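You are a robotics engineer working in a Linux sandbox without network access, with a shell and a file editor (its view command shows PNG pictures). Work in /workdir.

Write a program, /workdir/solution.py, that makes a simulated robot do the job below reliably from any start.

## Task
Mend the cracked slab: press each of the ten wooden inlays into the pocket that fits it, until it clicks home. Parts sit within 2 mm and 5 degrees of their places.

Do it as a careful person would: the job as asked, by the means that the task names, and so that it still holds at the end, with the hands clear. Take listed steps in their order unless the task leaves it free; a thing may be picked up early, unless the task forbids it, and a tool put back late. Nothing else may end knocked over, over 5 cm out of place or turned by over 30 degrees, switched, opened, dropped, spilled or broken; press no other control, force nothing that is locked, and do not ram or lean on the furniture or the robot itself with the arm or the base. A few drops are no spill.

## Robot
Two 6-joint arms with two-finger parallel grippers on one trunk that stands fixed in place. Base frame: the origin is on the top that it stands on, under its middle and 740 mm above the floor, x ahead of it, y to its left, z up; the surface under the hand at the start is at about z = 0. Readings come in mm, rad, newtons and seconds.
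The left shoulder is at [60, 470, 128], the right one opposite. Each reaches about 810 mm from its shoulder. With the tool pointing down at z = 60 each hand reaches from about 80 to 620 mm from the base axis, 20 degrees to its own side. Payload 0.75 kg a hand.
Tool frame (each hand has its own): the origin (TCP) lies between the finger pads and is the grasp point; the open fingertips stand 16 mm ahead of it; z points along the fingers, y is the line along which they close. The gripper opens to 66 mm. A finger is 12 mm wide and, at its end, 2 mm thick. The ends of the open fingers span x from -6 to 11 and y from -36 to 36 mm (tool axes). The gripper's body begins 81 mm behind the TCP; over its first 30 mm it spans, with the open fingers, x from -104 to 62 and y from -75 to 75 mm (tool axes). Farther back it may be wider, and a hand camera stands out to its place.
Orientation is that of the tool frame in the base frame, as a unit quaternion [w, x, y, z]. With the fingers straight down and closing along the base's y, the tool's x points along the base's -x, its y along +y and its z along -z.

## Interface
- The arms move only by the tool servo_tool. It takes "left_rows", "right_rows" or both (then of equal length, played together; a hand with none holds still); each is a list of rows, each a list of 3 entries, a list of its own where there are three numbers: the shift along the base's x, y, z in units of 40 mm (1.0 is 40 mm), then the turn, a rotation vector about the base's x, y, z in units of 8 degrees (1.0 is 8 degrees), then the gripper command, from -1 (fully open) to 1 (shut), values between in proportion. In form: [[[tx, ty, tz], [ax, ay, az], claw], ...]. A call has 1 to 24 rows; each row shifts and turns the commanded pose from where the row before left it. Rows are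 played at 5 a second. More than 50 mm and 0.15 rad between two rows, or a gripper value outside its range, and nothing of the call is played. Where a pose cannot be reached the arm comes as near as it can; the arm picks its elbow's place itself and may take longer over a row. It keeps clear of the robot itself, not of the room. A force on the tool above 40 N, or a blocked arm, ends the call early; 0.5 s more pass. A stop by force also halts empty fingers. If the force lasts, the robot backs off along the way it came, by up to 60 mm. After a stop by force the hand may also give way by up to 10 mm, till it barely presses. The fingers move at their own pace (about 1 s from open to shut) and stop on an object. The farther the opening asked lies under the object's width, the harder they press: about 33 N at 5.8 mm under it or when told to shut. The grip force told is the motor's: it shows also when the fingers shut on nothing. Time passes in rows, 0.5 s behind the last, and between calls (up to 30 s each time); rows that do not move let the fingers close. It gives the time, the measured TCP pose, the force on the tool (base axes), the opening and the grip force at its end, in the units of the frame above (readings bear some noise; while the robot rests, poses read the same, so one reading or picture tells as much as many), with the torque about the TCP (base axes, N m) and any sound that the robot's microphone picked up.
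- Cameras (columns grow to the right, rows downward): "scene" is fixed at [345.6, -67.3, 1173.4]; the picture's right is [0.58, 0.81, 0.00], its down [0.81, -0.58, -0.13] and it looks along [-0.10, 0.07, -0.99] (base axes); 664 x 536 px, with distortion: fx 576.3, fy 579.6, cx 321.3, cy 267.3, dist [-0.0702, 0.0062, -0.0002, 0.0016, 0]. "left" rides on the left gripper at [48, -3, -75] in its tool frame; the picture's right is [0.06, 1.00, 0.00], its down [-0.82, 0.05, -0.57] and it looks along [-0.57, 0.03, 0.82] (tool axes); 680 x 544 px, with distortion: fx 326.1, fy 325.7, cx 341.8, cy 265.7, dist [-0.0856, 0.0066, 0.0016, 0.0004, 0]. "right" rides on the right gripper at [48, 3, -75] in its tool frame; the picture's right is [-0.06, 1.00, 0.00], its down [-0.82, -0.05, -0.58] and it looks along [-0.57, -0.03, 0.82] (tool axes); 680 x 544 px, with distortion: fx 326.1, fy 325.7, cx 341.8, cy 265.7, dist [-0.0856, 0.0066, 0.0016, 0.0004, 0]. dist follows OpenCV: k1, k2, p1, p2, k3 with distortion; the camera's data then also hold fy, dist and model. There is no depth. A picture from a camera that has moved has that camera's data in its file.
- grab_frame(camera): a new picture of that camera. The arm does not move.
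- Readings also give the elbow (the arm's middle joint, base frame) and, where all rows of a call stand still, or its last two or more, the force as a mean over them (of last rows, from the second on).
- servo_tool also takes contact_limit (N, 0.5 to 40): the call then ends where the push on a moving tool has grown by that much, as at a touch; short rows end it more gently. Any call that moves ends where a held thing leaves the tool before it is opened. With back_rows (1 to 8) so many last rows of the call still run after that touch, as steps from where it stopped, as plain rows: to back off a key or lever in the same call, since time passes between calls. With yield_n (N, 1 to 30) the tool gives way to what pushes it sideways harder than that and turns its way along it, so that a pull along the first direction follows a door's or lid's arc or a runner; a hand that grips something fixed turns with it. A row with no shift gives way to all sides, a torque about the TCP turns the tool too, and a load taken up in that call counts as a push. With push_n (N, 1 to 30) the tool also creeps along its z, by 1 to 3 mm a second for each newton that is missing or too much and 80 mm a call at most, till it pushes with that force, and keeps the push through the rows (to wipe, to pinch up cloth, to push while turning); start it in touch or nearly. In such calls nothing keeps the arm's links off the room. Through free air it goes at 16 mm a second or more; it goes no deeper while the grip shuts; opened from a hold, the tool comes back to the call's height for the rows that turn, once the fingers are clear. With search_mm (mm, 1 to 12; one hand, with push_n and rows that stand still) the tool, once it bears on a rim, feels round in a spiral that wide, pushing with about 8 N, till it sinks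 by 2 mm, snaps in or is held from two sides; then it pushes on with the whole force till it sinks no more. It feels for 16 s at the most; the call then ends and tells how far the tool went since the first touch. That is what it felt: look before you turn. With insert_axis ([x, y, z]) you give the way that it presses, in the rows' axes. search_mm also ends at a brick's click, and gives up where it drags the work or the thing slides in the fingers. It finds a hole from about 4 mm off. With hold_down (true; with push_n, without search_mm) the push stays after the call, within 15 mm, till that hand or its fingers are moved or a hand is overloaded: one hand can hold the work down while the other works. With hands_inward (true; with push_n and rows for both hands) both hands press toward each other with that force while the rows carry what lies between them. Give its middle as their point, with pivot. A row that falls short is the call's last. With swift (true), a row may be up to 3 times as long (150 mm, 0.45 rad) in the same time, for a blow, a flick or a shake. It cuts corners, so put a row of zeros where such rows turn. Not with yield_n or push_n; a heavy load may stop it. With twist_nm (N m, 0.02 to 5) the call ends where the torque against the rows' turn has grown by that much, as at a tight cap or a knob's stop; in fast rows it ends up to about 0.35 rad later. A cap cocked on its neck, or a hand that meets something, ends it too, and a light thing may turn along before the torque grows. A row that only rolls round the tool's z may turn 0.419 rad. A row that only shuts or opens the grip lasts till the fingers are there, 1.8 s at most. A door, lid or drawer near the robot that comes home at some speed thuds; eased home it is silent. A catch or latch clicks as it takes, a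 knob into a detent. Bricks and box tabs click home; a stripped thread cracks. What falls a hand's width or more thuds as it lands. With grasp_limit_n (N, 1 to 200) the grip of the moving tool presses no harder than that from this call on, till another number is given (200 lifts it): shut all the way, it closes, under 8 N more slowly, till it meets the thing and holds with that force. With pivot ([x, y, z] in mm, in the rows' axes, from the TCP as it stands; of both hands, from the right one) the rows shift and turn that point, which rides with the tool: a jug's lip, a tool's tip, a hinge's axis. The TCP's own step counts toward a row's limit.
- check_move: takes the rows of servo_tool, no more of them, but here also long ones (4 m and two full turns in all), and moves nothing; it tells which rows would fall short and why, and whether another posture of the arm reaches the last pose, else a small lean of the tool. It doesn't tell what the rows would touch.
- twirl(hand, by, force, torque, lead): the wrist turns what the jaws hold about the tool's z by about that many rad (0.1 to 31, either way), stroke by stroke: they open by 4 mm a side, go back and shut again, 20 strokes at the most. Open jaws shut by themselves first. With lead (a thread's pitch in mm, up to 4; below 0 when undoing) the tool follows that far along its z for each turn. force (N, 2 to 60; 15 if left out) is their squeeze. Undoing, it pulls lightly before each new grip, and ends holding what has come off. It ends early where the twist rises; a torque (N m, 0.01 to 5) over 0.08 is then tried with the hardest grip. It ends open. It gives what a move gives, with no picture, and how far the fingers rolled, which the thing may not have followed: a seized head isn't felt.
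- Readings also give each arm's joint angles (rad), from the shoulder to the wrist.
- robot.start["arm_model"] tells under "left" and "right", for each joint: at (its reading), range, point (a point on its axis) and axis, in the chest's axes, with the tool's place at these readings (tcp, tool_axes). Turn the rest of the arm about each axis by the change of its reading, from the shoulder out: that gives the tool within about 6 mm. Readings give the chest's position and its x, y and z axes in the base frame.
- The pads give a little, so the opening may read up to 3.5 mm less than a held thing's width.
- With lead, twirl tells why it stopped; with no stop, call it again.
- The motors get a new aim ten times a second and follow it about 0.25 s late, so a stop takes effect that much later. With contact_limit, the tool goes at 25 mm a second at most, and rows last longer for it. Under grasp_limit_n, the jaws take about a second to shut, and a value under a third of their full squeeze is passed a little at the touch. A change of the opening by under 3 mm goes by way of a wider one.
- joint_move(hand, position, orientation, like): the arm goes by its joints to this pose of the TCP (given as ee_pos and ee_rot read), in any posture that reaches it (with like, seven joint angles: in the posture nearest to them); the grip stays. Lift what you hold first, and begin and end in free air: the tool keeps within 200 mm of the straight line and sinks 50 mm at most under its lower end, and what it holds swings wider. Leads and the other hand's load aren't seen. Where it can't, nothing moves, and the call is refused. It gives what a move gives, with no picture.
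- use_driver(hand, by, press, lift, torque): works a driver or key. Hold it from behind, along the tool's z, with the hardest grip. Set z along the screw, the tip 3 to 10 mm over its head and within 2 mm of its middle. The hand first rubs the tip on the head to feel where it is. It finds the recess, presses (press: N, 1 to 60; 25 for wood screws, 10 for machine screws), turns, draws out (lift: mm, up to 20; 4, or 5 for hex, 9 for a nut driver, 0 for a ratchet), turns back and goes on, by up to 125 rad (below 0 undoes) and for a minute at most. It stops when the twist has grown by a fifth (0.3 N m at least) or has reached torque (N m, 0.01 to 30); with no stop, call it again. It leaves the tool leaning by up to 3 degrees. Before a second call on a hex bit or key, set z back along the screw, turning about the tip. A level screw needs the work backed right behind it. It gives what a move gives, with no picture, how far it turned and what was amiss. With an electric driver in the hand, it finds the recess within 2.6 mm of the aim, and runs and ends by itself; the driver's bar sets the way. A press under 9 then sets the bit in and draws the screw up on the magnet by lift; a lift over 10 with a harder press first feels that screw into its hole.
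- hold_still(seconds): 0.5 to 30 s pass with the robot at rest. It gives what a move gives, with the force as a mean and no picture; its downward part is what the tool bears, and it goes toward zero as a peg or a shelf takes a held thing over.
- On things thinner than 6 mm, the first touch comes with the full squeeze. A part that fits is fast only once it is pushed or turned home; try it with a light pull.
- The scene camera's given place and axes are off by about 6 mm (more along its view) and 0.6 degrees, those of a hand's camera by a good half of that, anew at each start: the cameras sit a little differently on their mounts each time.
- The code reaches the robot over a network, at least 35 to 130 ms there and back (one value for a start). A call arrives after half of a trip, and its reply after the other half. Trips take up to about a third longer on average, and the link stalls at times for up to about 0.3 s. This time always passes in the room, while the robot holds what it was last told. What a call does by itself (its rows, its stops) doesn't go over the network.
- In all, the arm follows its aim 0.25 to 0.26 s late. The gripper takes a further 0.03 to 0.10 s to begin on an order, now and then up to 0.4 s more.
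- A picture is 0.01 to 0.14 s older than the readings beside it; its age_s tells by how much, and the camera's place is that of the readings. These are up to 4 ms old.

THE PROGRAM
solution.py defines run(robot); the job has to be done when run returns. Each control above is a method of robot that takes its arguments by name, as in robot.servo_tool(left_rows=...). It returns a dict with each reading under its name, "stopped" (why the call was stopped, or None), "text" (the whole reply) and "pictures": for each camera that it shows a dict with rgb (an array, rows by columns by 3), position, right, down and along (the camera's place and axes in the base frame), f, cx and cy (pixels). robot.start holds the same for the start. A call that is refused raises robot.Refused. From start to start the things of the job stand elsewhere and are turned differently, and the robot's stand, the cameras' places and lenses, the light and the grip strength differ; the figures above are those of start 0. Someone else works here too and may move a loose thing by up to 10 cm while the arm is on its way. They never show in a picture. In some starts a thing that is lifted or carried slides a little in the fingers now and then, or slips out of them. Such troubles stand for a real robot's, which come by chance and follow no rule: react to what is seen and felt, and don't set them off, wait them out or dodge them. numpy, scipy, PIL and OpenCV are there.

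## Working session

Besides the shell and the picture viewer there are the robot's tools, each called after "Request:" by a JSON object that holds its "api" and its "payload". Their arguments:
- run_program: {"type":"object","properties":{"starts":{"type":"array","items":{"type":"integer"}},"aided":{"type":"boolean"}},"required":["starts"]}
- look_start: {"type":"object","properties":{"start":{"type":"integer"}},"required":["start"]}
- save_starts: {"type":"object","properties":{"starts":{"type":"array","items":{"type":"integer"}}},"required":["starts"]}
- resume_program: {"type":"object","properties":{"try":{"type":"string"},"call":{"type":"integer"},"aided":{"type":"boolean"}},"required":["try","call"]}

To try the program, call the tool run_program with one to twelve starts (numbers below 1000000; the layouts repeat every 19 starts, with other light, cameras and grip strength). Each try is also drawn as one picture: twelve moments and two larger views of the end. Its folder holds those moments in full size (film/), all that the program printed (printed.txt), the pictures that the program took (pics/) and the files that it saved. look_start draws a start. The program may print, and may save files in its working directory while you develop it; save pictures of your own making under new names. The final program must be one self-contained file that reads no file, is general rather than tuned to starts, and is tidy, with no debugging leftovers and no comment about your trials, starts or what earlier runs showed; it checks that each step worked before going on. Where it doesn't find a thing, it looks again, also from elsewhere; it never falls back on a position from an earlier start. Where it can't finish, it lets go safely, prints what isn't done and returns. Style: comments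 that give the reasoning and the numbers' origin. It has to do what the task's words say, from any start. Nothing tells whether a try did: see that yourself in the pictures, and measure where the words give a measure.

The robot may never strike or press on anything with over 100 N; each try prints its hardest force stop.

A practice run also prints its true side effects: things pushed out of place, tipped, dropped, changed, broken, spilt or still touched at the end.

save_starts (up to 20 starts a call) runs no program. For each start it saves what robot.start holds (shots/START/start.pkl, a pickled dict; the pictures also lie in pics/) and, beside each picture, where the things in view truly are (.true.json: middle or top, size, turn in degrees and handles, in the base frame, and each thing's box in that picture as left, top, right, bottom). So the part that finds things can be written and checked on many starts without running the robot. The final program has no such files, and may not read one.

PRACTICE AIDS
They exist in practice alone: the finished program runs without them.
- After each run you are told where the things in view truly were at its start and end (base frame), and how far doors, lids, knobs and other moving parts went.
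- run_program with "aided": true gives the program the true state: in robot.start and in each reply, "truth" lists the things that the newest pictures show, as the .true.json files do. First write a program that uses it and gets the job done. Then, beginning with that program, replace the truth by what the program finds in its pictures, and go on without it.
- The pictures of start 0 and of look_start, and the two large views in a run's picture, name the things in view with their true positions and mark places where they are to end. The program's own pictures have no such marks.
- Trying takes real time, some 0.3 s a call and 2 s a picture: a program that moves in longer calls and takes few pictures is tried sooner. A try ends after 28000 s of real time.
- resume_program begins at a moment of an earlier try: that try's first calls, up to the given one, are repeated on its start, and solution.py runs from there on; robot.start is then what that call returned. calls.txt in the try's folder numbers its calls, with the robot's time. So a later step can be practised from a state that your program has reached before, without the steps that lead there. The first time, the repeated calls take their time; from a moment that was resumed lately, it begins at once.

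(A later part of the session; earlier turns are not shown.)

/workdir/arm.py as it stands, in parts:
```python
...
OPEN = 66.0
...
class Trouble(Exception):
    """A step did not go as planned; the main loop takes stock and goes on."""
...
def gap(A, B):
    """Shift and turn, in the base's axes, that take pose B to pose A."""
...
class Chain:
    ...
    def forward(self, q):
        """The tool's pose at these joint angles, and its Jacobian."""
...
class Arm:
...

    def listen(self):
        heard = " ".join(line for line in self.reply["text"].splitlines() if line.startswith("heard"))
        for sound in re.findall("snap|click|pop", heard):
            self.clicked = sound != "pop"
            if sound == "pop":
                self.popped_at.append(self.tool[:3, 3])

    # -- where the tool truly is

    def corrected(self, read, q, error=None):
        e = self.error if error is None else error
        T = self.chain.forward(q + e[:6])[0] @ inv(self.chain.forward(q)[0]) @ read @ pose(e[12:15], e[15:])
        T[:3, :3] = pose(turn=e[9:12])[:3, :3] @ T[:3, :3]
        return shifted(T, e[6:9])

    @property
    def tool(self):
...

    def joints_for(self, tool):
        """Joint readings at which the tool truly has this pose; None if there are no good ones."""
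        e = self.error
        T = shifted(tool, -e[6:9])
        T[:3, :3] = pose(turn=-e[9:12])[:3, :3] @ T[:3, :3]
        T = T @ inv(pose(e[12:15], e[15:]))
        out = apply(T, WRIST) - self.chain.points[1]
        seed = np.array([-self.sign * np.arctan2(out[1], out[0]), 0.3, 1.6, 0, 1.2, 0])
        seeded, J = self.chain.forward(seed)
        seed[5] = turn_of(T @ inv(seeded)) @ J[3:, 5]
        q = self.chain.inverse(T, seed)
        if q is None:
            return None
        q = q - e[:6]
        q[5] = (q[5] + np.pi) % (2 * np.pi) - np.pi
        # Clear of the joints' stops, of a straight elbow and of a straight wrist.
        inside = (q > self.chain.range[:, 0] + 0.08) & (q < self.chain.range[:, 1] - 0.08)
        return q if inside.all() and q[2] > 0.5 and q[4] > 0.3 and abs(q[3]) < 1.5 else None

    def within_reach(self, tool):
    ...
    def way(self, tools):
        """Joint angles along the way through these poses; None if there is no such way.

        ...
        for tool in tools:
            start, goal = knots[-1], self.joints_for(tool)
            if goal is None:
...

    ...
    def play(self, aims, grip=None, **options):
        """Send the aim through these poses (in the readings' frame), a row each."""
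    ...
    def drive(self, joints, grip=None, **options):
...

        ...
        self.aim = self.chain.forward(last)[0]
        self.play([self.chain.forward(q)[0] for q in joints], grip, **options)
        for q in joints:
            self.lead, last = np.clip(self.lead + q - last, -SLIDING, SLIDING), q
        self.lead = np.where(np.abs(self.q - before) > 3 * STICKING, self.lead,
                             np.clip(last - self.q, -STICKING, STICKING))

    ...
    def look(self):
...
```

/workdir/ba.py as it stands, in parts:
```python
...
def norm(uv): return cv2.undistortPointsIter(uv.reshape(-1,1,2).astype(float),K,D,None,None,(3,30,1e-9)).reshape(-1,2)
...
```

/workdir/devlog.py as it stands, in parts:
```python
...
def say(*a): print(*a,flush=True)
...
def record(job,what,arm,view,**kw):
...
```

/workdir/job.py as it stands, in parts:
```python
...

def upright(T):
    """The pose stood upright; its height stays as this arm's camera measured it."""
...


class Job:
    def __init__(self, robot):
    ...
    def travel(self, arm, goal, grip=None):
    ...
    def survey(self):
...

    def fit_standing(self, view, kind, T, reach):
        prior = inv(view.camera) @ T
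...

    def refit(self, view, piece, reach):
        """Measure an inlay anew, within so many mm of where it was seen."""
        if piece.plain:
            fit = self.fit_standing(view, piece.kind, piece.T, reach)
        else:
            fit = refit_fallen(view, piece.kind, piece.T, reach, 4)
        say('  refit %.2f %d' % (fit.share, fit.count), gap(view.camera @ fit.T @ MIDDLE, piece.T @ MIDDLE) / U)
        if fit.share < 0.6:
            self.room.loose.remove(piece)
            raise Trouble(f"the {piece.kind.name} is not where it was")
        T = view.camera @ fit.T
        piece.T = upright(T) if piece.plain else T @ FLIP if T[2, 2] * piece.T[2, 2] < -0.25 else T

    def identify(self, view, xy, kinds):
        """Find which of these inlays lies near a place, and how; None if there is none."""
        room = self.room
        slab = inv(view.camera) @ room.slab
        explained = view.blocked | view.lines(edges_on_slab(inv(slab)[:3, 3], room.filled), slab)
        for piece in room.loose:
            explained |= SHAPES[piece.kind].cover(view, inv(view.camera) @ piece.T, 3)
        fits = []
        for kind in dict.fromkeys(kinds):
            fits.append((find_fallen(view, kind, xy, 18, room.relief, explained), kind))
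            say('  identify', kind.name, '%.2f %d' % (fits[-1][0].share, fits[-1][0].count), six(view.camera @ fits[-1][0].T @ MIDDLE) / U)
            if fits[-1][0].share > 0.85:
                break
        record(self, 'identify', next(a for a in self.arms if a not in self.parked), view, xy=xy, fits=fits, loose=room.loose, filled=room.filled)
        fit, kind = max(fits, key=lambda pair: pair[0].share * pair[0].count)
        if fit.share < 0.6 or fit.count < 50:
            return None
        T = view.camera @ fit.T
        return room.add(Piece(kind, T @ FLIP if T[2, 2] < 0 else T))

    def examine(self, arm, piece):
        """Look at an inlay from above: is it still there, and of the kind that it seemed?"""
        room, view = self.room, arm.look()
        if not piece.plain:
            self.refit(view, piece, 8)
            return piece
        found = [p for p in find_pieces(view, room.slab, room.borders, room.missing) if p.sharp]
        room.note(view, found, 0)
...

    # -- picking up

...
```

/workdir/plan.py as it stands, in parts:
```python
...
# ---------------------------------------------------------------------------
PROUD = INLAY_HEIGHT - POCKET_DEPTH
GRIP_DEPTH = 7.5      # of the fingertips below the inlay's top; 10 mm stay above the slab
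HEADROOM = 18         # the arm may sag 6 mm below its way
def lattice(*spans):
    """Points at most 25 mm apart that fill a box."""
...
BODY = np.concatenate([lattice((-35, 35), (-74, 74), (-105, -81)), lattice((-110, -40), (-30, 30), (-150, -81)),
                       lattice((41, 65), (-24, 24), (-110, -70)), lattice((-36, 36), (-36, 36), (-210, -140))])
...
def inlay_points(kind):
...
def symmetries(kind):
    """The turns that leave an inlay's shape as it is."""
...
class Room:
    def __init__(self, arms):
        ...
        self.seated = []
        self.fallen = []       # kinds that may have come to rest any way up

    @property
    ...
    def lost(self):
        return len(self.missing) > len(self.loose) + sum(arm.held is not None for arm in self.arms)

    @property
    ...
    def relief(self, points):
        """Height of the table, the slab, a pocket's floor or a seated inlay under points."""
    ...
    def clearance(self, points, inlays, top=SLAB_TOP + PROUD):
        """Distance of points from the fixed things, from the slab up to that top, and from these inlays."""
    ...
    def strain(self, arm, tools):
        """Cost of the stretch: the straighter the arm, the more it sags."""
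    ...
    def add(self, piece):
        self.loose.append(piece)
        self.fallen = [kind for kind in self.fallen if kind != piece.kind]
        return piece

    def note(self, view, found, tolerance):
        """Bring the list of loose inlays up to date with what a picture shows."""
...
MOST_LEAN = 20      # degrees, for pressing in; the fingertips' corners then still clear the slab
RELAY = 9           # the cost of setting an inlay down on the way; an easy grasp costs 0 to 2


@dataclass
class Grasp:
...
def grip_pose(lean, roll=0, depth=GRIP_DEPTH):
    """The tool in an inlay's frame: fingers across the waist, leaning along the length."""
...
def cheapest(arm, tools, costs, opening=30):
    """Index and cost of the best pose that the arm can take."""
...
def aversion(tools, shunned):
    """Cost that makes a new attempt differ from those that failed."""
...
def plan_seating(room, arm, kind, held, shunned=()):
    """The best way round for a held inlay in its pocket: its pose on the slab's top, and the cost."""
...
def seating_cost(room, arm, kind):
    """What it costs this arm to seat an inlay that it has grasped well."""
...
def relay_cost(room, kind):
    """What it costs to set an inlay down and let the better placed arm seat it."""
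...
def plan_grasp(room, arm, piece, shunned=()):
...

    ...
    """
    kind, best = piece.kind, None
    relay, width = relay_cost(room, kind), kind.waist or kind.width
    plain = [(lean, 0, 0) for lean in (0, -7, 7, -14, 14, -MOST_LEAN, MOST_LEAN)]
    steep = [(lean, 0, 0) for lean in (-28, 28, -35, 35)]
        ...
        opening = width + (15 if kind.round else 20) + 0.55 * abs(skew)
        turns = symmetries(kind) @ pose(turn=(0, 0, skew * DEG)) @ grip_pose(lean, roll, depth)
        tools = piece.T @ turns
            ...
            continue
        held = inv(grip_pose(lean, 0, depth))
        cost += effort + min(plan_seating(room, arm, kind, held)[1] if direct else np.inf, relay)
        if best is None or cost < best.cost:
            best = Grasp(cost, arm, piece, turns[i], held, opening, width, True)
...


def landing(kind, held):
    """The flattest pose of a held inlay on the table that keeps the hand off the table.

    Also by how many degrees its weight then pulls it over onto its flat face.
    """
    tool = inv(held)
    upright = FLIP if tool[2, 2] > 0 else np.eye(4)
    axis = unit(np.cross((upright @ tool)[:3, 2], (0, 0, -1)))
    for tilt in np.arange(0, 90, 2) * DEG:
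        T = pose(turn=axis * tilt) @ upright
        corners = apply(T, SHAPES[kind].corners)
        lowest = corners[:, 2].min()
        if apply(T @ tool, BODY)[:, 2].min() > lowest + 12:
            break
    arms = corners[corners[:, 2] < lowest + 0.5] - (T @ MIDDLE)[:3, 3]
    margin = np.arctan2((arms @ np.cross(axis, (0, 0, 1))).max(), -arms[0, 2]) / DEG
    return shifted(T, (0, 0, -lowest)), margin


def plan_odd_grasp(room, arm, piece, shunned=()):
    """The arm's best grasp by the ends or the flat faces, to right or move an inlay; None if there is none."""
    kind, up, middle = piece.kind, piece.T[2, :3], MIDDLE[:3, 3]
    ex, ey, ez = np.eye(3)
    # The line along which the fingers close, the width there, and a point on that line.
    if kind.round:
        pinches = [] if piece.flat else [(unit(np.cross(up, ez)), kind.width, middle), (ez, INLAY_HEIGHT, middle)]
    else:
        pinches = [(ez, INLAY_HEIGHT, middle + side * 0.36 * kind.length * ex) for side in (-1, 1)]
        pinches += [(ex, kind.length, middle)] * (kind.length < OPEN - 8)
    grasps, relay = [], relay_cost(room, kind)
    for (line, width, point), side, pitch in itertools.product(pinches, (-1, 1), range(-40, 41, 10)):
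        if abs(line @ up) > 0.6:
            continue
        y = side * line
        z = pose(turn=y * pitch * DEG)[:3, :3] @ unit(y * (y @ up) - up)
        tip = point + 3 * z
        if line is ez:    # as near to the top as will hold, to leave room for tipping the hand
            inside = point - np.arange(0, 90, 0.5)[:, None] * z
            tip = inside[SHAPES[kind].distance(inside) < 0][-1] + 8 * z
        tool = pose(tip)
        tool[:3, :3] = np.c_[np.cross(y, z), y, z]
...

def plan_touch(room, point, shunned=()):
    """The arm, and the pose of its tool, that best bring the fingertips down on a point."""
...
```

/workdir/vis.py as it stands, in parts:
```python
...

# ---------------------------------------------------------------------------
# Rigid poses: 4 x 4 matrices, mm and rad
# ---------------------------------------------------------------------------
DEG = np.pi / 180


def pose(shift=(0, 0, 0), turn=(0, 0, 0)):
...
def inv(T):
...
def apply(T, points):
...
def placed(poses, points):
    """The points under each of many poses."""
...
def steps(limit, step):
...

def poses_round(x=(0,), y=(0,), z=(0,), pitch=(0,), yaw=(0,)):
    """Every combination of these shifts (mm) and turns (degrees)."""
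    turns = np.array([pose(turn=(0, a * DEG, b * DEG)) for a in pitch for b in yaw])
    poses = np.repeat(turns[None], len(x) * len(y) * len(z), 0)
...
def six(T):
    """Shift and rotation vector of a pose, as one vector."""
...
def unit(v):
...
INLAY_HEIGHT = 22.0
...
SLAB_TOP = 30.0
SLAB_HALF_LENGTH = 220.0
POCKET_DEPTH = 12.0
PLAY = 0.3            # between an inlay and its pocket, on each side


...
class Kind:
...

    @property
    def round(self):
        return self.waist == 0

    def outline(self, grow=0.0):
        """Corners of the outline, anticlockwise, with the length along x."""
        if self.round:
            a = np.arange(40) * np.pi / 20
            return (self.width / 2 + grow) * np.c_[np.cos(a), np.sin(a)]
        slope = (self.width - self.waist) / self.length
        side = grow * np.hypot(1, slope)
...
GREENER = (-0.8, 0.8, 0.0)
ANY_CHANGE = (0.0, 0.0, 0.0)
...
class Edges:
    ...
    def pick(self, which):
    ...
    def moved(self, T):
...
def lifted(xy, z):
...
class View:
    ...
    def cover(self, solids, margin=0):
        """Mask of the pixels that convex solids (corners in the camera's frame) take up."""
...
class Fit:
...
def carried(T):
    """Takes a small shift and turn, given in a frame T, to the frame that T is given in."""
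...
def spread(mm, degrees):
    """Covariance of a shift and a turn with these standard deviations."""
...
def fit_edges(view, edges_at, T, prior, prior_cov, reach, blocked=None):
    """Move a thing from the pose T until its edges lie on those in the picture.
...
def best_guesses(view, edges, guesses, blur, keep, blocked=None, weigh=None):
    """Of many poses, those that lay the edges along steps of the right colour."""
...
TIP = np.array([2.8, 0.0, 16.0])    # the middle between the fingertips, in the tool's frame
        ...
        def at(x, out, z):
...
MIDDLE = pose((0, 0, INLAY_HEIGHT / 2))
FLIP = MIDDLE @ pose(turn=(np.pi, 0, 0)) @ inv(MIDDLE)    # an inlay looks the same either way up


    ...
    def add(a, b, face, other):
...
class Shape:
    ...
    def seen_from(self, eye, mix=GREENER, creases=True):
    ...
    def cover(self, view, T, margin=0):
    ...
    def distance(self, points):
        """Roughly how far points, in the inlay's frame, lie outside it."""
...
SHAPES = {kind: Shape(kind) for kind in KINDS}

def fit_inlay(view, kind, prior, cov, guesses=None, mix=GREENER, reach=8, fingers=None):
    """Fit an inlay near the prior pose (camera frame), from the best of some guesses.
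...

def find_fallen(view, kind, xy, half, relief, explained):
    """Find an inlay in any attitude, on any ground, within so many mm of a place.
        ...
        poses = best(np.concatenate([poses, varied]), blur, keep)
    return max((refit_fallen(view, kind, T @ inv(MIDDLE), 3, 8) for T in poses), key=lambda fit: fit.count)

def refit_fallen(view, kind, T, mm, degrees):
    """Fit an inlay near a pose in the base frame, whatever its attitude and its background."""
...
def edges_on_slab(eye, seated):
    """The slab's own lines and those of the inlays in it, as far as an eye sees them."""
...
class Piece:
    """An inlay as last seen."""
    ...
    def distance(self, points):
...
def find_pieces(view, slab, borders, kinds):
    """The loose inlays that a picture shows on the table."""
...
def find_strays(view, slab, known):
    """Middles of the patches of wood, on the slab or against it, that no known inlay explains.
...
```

```bash
cd /workdir && cp vis.py arm.py plan.py job.py bak/ && cat > ed.py <<'E'
def sub(f,a,b,n=1):
    s=open(f).read(); assert s.count(a)>=1,(f,a); assert n==0 or s.count(a)==n,(f,a,s.count(a)); open(f,'w').write(s.replace(a,b))
def cut(f,a,b,new):
    """replace from a up to (not including) b"""
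    s=open(f).read(); assert s.count(a)==1,(f,a,s.count(a)); i=s.index(a); j=s.index(b,i+len(a)) if b else len(s); open(f,'w').write(s[:i]+new+s[j:])
E
python - <<'E'
from ed import *
# ---------------- vis
sub('vis.py','''def poses_round(x=(0,), y=(0,), z=(0,), pitch=(0,), yaw=(0,)):
    """Every combination of these shifts (mm) and turns (degrees)."""
    turns = np.array([pose(turn=(0, a * DEG, b * DEG)) for a in pitch for b in yaw])''','''def poses_round(x=(0,), y=(0,), z=(0,), roll=(0,), pitch=(0,), yaw=(0,)):
    """Every combination of these shifts (mm) and turns (degrees)."""
    turns = np.array([pose(turn=np.multiply(turn, DEG)) for turn in itertools.product(roll, pitch, yaw)])''')
sub('vis.py','''DEG = np.pi / 180
''','''DEG = np.pi / 180
EX, EY, EZ = np.eye(3)
''')
sub('vis.py','''POCKET_DEPTH = 12.0
''','''POCKET_DEPTH = 12.0
PROUD = INLAY_HEIGHT - POCKET_DEPTH
''')
sub('plan.py','PROUD = INLAY_HEIGHT - POCKET_DEPTH\n','')
sub('vis.py','''FLIP = MIDDLE @ pose(turn=(np.pi, 0, 0)) @ inv(MIDDLE)    # an inlay looks the same either way up
''','''FLIP = MIDDLE @ pose(turn=(np.pi, 0, 0)) @ inv(MIDDLE)    # it looks the same either way up, but clicks only one way


def about_middle(T, moves):
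    """An inlay's pose after moves that are given in the base's axes, about its middle."""
    middle = pose((T @ MIDDLE)[:3, 3])
    return middle @ moves @ inv(middle) @ T


def faces_of(kind, near):
    """The directions in an inlay's frame that can point up as it rests; a round one rolls to suit."""
    return [EZ, -EZ] + ([unit(near * (1, 1, 0) + 1e-6 * EX)] if kind.round else [EX, -EX, EY, -EY])


def turned_up(direction):
    """The least turn that makes a direction point up."""
    return pose(turn=Rotation.align_vectors([EZ], [direction])[0].as_rotvec())


def squared(kind, T):
    """The pose turned about its middle onto the nearest face."""
    up = max(faces_of(kind, T[2, :3]), key=lambda face: face @ T[2, :3])
    return about_middle(T, turned_up(T[:3, :3] @ up))


def lowered(kind, T, relief):
    """The pose moved up or down till it rests on the ground, whose height relief gives."""
    points = apply(T, SHAPES[kind].edges.at)
    return pose((0, 0, (relief(points) - points[:, 2]).max())) @ T
''')
cut('vis.py','def fit_inlay(','def find_fallen(','''def fit_inlay(view, kind, prior, cov, guesses, mix, reach, hidden, blocked=None):
    """Fit an inlay near the prior pose, from the best of some guesses (all in the camera's frame).

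    The function 'hidden' tells which points lie behind other things.
    """
    def edges_at(T):
        seen_as = FLIP if inv(T)[2, 3] < INLAY_HEIGHT / 2 else np.eye(4)
        edges = SHAPES[kind].seen_from(inv(T @ seen_as)[:3, 3], mix).moved(seen_as)
        return edges.pick(~hidden(apply(T, edges.at)))

    if kind.round:    # its turn about its own axis does not show
        cov = np.linalg.inv(np.linalg.inv(cov) + np.diag([0, 0, 0, 0, 0, 1e8]))
    starts = [prior]
    if guesses is not None:
        starts = best_guesses(view, edges_at(prior).pick(slice(None, None, 2)), guesses, 2.5, 3, blocked)
    return max((fit_edges(view, edges_at, T, prior, cov, reach, blocked) for T in starts), key=lambda fit: fit.count)


def behind_slab(view, relief, points):
    """Which points (camera frame) are hidden by the slab, or by the inlays in it."""
    eye, points = view.camera[:3, 3], apply(view.camera, points)
    hidden = np.zeros(len(points), bool)
    for z in (SLAB_TOP, SLAB_TOP + PROUD):
        share = np.clip((z - points[:, 2:]) / np.maximum(eye[2] - points[:, 2:], 1), 0, 1)
        hidden |= (points[:, 2] < z - 1.5) & (relief(points + share * (eye - points)) >= z)
    return hidden


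def fit_loose(view, kind, T, reach, tilt, relief):
    """Fit an inlay within so many mm sideways, and degrees of tilt, of a pose in the base frame."""
    prior = inv(view.camera) @ T
    to_own = carried(inv(T) @ pose((T @ MIDDLE)[:3, 3]))
    cov = to_own @ spread((6, 6, 3), (tilt, tilt, 6)) @ to_own.T
    guesses = inv(view.camera) @ about_middle(T, poses_round(steps(reach, 2), steps(reach, 2), yaw=(-4, 0, 4)))
    # With the table all round it, only steps towards green count as its outline.
    mix, pixels = (ANY_CHANGE, 5) if relief(apply(T, SHAPES[kind].edges.at)).max() > 0 else (GREENER, 8)
    return fit_inlay(view, kind, prior, cov, guesses, mix, pixels, lambda points: behind_slab(view, relief, points))


''')
cut('vis.py','''    return max((refit_fallen(''','''# ---------------------------------------------------------------------------
# Finding the slab''','''
    def best_fit(poses, tilt):
        return max((fit_loose(view, kind, T, 2, tilt, relief) for T in poses), key=lambda fit: fit.count)

    # One picture tells a tilt poorly, so the inlay rests on a face unless a tilt fits clearly better.
    free = best_fit(poses @ inv(MIDDLE), 8)
    square = best_fit([lowered(kind, squared(kind, T), relief) for T in (view.camera @ free.T, *poses @ inv(MIDDLE))], 1)
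    return square if square.count > 0.9 * free.count else free


''')
sub('vis.py','''    @property
    def flat(self):
        return self.T[2, 2] > np.cos(6 * DEG)

    @property
    def plain(self):
        """Flat on the table, as the inlays are laid out."""
        return self.flat and self.T[2, 3] < 9
''','''    @property
    def square(self):
        """Resting on a face."""
        return squared(self.kind, self.T)[2, :3] @ self.T[2, :3] > np.cos(4 * DEG)

    @property
    def plain(self):
        """Flat on the table and, as far as is known, right way up."""
        return self.T[2, 2] > np.cos(4 * DEG) and self.T[2, 3] < 9
''')

# ---------------- arm
sub('arm.py','''    def joints_for(self, tool):''','''    def joints_for(self, tool, spare=1.0):''')
sub('arm.py','''        inside = (q > self.chain.range[:, 0] + 0.08) & (q < self.chain.range[:, 1] - 0.08)
        return q if inside.all() and q[2] > 0.5 and q[4] > 0.3 and abs(q[3]) < 1.5 else None
''','''        inside = (q > self.chain.range[:, 0] + 0.1 * spare) & (q < self.chain.range[:, 1] - 0.1 * spare)
        return q if inside.all() and q[2] > 0.5 * spare and q[4] > 0.35 * spare and abs(q[3]) < 1.5 else None
''')
sub('arm.py','knots[-1], self.joints_for(tool)','knots[-1], self.joints_for(tool, spare=0.2)')
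sub('arm.py','''        self.play([self.chain.forward(q)[0] for q in joints], grip, **options)
''','''        self.play([self.chain.forward(q)[0] for q in joints], grip, **options)
        if self.held and self.empty:
            raise Trouble(f"the {self.held.kind.name} has slipped out")
''')
sub('arm.py','''    # -- where the tool truly is
''','''    @property
    def empty(self):
        return self.opening < 3

    # -- where the tool truly is
''')

# ---------------- plan
sub('plan.py','''        self.fallen = []       # kinds that may have come to rest any way up
''','''        self.fallen = {}       # kinds that have fallen and are not found yet, and where from
''')
sub('plan.py','''        return len(self.missing) > len(self.loose) + sum(arm.held is not None for arm in self.arms)
''','''        held = [arm.held for arm in self.arms if arm.held]
        return bool(self.fallen) or len(self.missing) > len(self.loose + held)
''')
sub('plan.py','''        self.loose.append(piece)
        self.fallen = [kind for kind in self.fallen if kind != piece.kind]
        return piece
''','''        """Enter an inlay that has been made out, in place of vaguer sightings of it."""
        self.loose = [old for old in self.loose
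                      if (old.kind != piece.kind if old.sharp else piece.distance(old.middle) > 12)] + [piece]
        self.fallen.pop(piece.kind, None)
        return piece
''')
sub('plan.py','''an easy grasp costs 0 to 2
''','''an easy grasp costs 0 to 2
QUARTER_TURN = 25   # the cost of each quarter turn that an inlay still needs to lie right way up
''')
sub('plan.py','''    kind, best = piece.kind, None
    relay, width''','''    kind, best = piece.kind, None
    side = FLIP if piece.T[2, 2] < 0 else np.eye(4)
    relay, width''')
sub('plan.py','''        turns = symmetries(kind) @ pose(turn=(0, 0, skew * DEG))''','''        turns = side @ symmetries(kind) @ pose(turn=(0, 0, skew * DEG))''')
sub('plan.py','''        held = inv(grip_pose(lean, 0, depth))
        cost += effort + min(plan_seating(room, arm, kind, held)[1] if direct else np.inf, relay)
''','''        held = inv(side @ grip_pose(lean, 0, depth))
        seating = plan_seating(room, arm, kind, held)[1] if direct and piece.plain else np.inf
        cost += effort + min(seating, relay + landing(kind, held)[1])
''')
cut('plan.py','def landing(','def plan_touch(','''def landing(kind, held):
    """The best pose in which the hand can set a held inlay on the table, and its cost."""
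    tool, options = inv(held), []
    for up in faces_of(kind, -tool[:3, 2]):
        floor = (SHAPES[kind].corners @ up).min()
        room = (apply(tool, BODY) @ up).min() - floor
        # From its side, an inlay too long for the jaws has to be stood on end first.
        turns = 1 - up[2] + abs(up[1]) * (kind.length > LONGEST_PINCH)
        cost = QUARTER_TURN * turns + (max(26 - room, 0) / 5) ** 2 + 1000 * (room < 10)
        options.append((pose((0, 0, -floor)) @ turned_up(up), cost))
    return min(options, key=lambda option: option[1])


def pinches(kind, up):
    """Grasps through the middle of an inlay that has this side up: their cost, the tool's pose, the width.

    The hand can lean 38 degrees with its motor down and 52 with its camera down before
    it nears the table. So one grasp can give an inlay a quarter turn about the jaws' line.
    """
    if kind.round:
        lines = [unit(np.cross(up, EZ))] if abs(up[2]) < 0.95 else poses_round(yaw=range(0, 180, 20))[:, :3, 0]
        lines = [(line, kind.width) for line in lines]
    else:
        lines = [(EY, kind.waist)] + [(EX, kind.length)] * (kind.length <= LONGEST_PINCH)
    for (line, width), side, lean in itertools.product(lines + [(EZ, INLAY_HEIGHT)], (-1, 1), (-38, -25, -12, 0, 12, 25, 38)):
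        y = side * line
        z = pose(turn=y * lean * DEG)[:3, :3] @ unit(y * (y @ up) - up)
        if abs(line @ up) > 0.72 or line is EY and abs(z[2]) < 0.55:
            continue    # a jaw would have to get under it, or would meet a wing
        # Entering at the waist's edge, a slanting finger bears on both flanks of the notch.
        tip = (z - np.sign(z[2]) * EZ) * INLAY_HEIGHT / 2 if line is EY else 3 * z
        tool = MIDDLE @ pose(tip)
        tool[:3, :3] = np.c_[np.cross(y, z), y, z]
        tool = tool @ pose(-TIP)
        yield (lean / 30) ** 2 + landing(kind, inv(tool))[1], tool, width


def plan_pinch(room, arm, piece, shunned=()):
    """The arm's best grasp to turn an inlay, or to move it from an awkward place; None if there is none."""
    grasps, relay = [], relay_cost(room, piece.kind)
    for cost, tool, width in pinches(piece.kind, piece.T[2, :3]):
        opening, tools = min(width + 22, OPEN), (piece.T @ tool)[None]
        i, effort = cheapest(arm, tools, room.effort(arm, tools, opening, piece) + aversion(tools, shunned), opening)
        if i is not None:
            grasps.append(Grasp(3 + cost + effort + relay, arm, piece, tool, inv(tool), opening, width, False))
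    return min(grasps, key=lambda grasp: grasp.cost, default=None)


def plan_set_down(room, arm, kind, held):
    """A free place on the table from which the next grasp leads on; None if there is none."""
    attitude, _ = landing(kind, held)
    spots = lattice((90, 600), (-450, 450))
    spots = spots[room.clearance(lifted(spots, 0), room.loose) > kind.width / 2 + 15]
    places = np.tile(poses_round(yaw=range(0, 360, 20)), (len(spots), 1, 1))
    places[:, :2, 3] = np.repeat(spots, 18, axis=0)
    places = places @ attitude
    tools = places @ inv(held)
    if attitude[2, 2] > 0.9:
        nexts = [((lean / 10) ** 2 + min(seating_cost(room, other, kind), 100), other, grip_pose(lean))
                 for other in room.arms for lean in (0, -14, 14)]
    else:
        best = sorted(pinches(kind, attitude[2, :3]), key=lambda pinch: pinch[0])[:2]
        nexts = [(cost - best[0][0], other, tool) for other in room.arms for cost, tool, _ in best]
    free = room.clearance(placed(places, inlay_points(kind)), room.loose).min(1)
    costs = (np.where(free < 10, np.inf, (np.maximum(30 - free, 0) / 8) ** 2)
             + np.linalg.norm(places[:, :3, 3] - arm.tool[:3, 3], axis=1) / 300)
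    # Stretch is quick to reckon, and tells which places are worth a closer look.
    rough = costs + room.strain(arm, tools) + np.min([cost + room.strain(other, places @ grip)
                                                      for cost, other, grip in nexts], axis=0)
    place, least = None, np.inf
    for short in np.array_split(np.argsort(rough)[:4000], 16):
        if rough[short[0]] > least - 1:
            break
        here = costs[short] + room.effort(arm, tools[short], min(arm.opening + RELEASE, OPEN))
        here += [np.inf if cost > least or arm.joints_for(tool) is None else 0 for cost, tool in zip(here, tools[short])]
        short, here = short[here < least], here[here < least]
        for cost, other, grip in nexts:
            grips = places[short] @ grip
            i, total = cheapest(other, grips, here + cost + room.effort(other, grips, kind.width + 20))
            if total < least and cheapest(arm, tools[short[[i]]], [0])[1] < 3:
                place, least = places[short[i]], total
    return place


''')
sub('plan.py','''RELAY = 9 ''','''LONGEST_PINCH = OPEN - 9
RELEASE = 20        # mm by which the jaws open to let go
RELAY = 9 ''')

# ---------------- job
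cut('job.py','def upright(T):','class Job:','')
cut('job.py','    def fit_standing(','    # -- picking up','''    def refit(self, view, piece, reach):
        """Measure an inlay anew, within so many mm of where it was seen."""
        room, kind = self.room, piece.kind
        fit = fit_loose(view, kind, piece.T, reach, 1 if piece.square else 4, room.relief)
        say('  refit %.2f %d' % (fit.share, fit.count), gap(view.camera @ fit.T @ MIDDLE, piece.T @ MIDDLE) / U)
        record(self, 'refit', self.busy, view, kind=kind, T=piece.T, fit=fit, filled=room.filled)
        if fit.share < 0.6:
            room.loose.remove(piece)
            room.fallen[kind] = piece.middle
            raise Trouble(f"the {kind.name} is not where it was")
        piece.T = squared(kind, view.camera @ fit.T) if piece.square else view.camera @ fit.T

    def identify_plain(self, view, seen):
        """Settle the kind and pose of an inlay that seems to lie flat on the table; None if it doesn't."""
        alike = [kind for kind in self.room.missing if kind.round == seen.kind.round]
        for kind in sorted(alike, key=lambda kind: abs(kind.length - seen.kind.length))[:3]:
            fit = fit_loose(view, kind, seen.T, 12, 1, self.room.relief)
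            piece = Piece(kind, squared(kind, view.camera @ fit.T))
            say('  examine', kind.name, '%.2f %d' % (fit.share, fit.count), gap(view.camera @ fit.T, seen.T) / U)
            # An inlay of another size may fit as well, but then seems to lie above or below the table.
            if fit.share > 0.78 and abs(piece.T[2, 3]) < 7:
                return piece
        return None

    def identify_fallen(self, view, xy):
        """Find which of the inlays not accounted for lies near a place, and how; None if there is none."""
        room = self.room
        known = [piece for piece in room.loose if piece.sharp]
        slab = inv(view.camera) @ room.slab
        explained = view.blocked | view.lines(edges_on_slab(inv(slab)[:3, 3], room.filled), slab)
        for piece in known:
            explained |= SHAPES[piece.kind].cover(view, inv(view.camera) @ piece.T, 3)
        fits = []
        for kind in list(room.fallen) or [kind for kind in room.missing if all(kind != piece.kind for piece in known)]:
            fits.append((find_fallen(view, kind, xy, 14 + kind.length / 4, room.relief, explained), kind))
            say('  identify', kind.name, '%.2f %d' % (fits[-1][0].share, fits[-1][0].count), six(view.camera @ fits[-1][0].T @ MIDDLE) / U)
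        record(self, 'identify', self.busy, view, xy=xy, fits=fits, loose=room.loose, filled=room.filled)
        fits = [(fit, kind) for fit, kind in fits if fit.share > 0.6 and fit.count > 50]
        if not fits:
            return None
        fit, kind = max(fits, key=lambda pair: pair[0].share * pair[0].count)
        piece = Piece(kind, view.camera @ fit.T @ (FLIP if (view.camera @ fit.T)[2, 2] < 0 else np.eye(4)))
        return Piece(kind, squared(kind, piece.T)) if piece.square else piece

    def examine(self, view, piece):
        """Look closely at an inlay: is it still there, and of the kind that it seemed? None if not."""
        room = self.room
        if not piece.plain:
            self.refit(view, piece, 8)
            return piece
        room.note(view, [p for p in find_pieces(view, room.slab, room.borders, room.missing) if p.sharp], 0)
        seen = min(room.loose, key=lambda p: np.linalg.norm(p.middle - piece.middle), default=None)
        if seen is None or np.linalg.norm(seen.middle - piece.middle) > 25:
            return None
        room.loose.remove(seen)
        seen = self.identify_plain(view, seen) or self.identify_fallen(view, seen.middle)
        return seen and room.add(seen)

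    def hunt(self):
        """Look for a lost inlay: where the scene shows wood, then over the slab, then over the table."""
        room = self.room
        self.sought = True
        spots = find_strays(self.survey(), room.slab, room.inlays)[:3]
        spots += [piece.middle[:2] for piece in room.loose if not piece.sharp]
        spots.sort(key=lambda xy: min((np.linalg.norm(xy - at[:2]) for at in room.fallen.values()), default=0))
        spots += [apply(room.slab, (0, y, 0))[:2] for y in (-160, 0, 160)]
        spots += [np.array([x, y]) for x in (110, 300, 490) for y in (-540, -340, -120, 120, 340, 540)
                  if room.clearance(np.array([x, y, 0.0]), []) > 0]
        for spot in spots:
            say('hunt', spot)
            arm, tool = plan_look(room, spot)
            self.travel(arm, tool, OPEN)
            view = arm.look()
            room.note(view, find_pieces(view, room.slab, room.borders, room.missing, sure=False), 14)
            for piece in list(room.loose):
                if piece in room.loose and not piece.sharp and np.linalg.norm(piece.middle[:2] - spot) < 80:
                    self.examine(view, piece)
            for xy in find_strays(view, room.slab, room.inlays)[:2]:
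                piece = self.identify_fallen(view, xy) if room.lost else None
                if piece:
                    room.add(piece)
            if not room.lost:
                return
        raise Trouble("an inlay is nowhere to be seen")

''')
E
grep -n "sharp" *.py | grep -v "^t\|^dev\|^ba\|^sol" | cut -c1-170; python - <<'E'
import pickle
d=pickle.load(open('/workdir/shots/0/start.pkl','rb')); print(d['arm_model']['left']['range'])
E
```

```text
job.py:159:        known = [piece for piece in room.loose if piece.sharp]
job.py:182:        room.note(view, [p for p in find_pieces(view, room.slab, room.borders, room.missing) if p.sharp], 0)
job.py:195:        spots += [piece.middle[:2] for piece in room.loose if not piece.sharp]
job.py:207:                if piece in room.loose and not piece.sharp and np.linalg.norm(piece.middle[:2] - spot) < 80:
job.py:257:        if arm.held.sharp:
job.py:284:            arm.held.sharp = False
job.py:423:        well_held = held.sharp and tips > 9 and abs(held.T[2, 2]) > np.cos((MOST_LEAN + 4) * DEG)
job.py:444:                piece.sharp = False
plan.py:118:                      if (old.kind != piece.kind if old.sharp else piece.distance(old.middle) > 12)] + [piece]
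plan.py:132:                kept.append(old if not old.plain or old.sharp and not new.sharp and distance < tolerance else new)
vis.py:754:    sharp: bool = True    # seen whole and from near, so that its kind is sure
[[-3.05433, 3.05433], [-1.81514, 1.22173], [0.0, 0.0], [0.03491, 3.10669], [-3.05433, 3.05433], [-1.8326, 2.19911], [-3.05433, 3.05433]]
```

```bash
cd /workdir && ls -la && wc -l *.py bak/*.py && cat dev_solution.py && cat ed.py
```

```text
total 24928
drwxr-xr-x  9 agent agent     4096 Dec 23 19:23 .
drwxr-xr-x 22 root  root      4096 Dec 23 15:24 ..
drwxr-xr-x  2 agent agent     4096 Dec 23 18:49 __pycache__
-rw-r--r--  1 agent agent    14607 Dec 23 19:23 arm.py
-rw-r--r--  1 agent agent     4373 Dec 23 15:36 ba.py
-rw-r--r--  1 agent agent     2307 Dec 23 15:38 ba2.pkl
-rw-r--r--  1 agent agent     3808 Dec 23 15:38 ba2.py
drwxr-xr-x  2 agent agent     4096 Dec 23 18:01 bak
-rw-r--r--  1 agent agent     1251 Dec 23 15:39 cal1.py
-rw-r--r--  1 agent agent     1386 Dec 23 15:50 cal2.py
-rw-r--r--  1 agent agent   294423 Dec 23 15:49 cal3.pkl
-rw-r--r--  1 agent agent     1842 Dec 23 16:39 col.py
-rw-r--r--  1 agent agent     2968 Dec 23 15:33 dev.py
-rw-r--r--  1 agent agent      108 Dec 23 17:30 dev_solution.py
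-rw-r--r--  1 agent agent     3237 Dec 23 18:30 devlog.py
-rw-r--r--  1 agent agent      370 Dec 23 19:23 ed.py
-rw-r--r--  1 agent agent     2729 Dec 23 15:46 fing.py
-rw-r--r--  1 agent agent    25758 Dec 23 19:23 job.py
-rw-r--r--  1 agent agent     1612 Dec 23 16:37 lay.py
-rw-r--r--  1 agent agent 24960128 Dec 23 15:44 ortho.npy
drwxr-xr-x  2 agent agent     4096 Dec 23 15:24 pics
-rw-r--r--  1 agent agent    19479 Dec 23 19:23 plan.py
-rw-r--r--  1 agent agent      628 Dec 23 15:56 plot.py
drwxr-xr-x 28 agent agent     4096 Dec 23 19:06 runs
drwxr-xr-x 41 agent agent     4096 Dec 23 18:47 shots
-rw-r--r--  1 agent agent      842 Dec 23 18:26 show.py
-rw-r--r--  1 agent agent     1352 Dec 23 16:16 sid.py
-rw-r--r--  1 agent agent     1178 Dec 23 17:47 sid2.py
-rw-r--r--  1 agent agent      921 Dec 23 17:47 sid3.py
-rw-r--r--  1 agent agent      183 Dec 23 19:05 solution.py
drwxr-xr-x  3 agent agent     4096 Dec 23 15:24 start0
-rw-r--r--  1 agent agent     1718 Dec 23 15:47 t1.py
-rw-r--r--  1 agent agent     1227 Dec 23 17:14 t2.py
-rw-r--r--  1 agent agent     1307 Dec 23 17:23 t3.py
-rw-r--r--  1 agent agent     1467 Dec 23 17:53 t4.py
-rw-r--r--  1 agent agent     1419 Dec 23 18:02 t5.py
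-rw-r--r--  1 agent agent      620 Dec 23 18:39 t6.py
-rw-r--r--  1 agent agent     2440 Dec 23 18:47 tp.py
-rw-r--r--  1 agent agent      523 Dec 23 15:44 tr.py
-rw-r--r--  1 agent agent     1857 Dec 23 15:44 tr2.py
-rw-r--r--  1 agent agent     1362 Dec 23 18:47 ts.py
drwxr-xr-x  2 agent agent     4096 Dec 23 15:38 v
-rw-r--r--  1 agent agent    40994 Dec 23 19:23 vis.py
-rw-r--r--  1 agent agent     1568 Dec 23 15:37 xs.npy
   323 arm.py
    73 ba.py
    70 ba2.py
    22 cal1.py
    23 cal2.py
    26 col.py
    57 dev.py
     4 dev_solution.py
    71 devlog.py
     5 ed.py
    49 fing.py
   522 job.py
    32 lay.py
   375 plan.py
     9 plot.py
    14 show.py
    24 sid.py
    22 sid2.py
    17 sid3.py
     5 solution.py
    27 t1.py
    17 t2.py
    23 t3.py
    20 t4.py
    24 t5.py
    14 t6.py
    34 tp.py
    10 tr.py
    35 tr2.py
    22 ts.py
   855 vis.py
   317 bak/arm.py
   533 bak/job.py
   362 bak/plan.py
   814 bak/vis.py
  4850 total
import sys; sys.path.insert(0,'/workdir')
import job, devlog
def run(robot):
    job.run(devlog.Spy(robot))
def sub(f,a,b,n=1):
    s=open(f).read(); assert s.count(a)>=1,(f,a); assert n==0 or s.count(a)==n,(f,a,s.count(a)); open(f,'w').write(s.replace(a,b))
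def cut(f,a,b,new):
    """replace from a up to (not including) b"""
    s=open(f).read(); assert s.count(a)==1,(f,a,s.count(a)); i=s.index(a); j=s.index(b,i+len(a)) if b else len(s); open(f,'w').write(s[:i]+new+s[j:])
```

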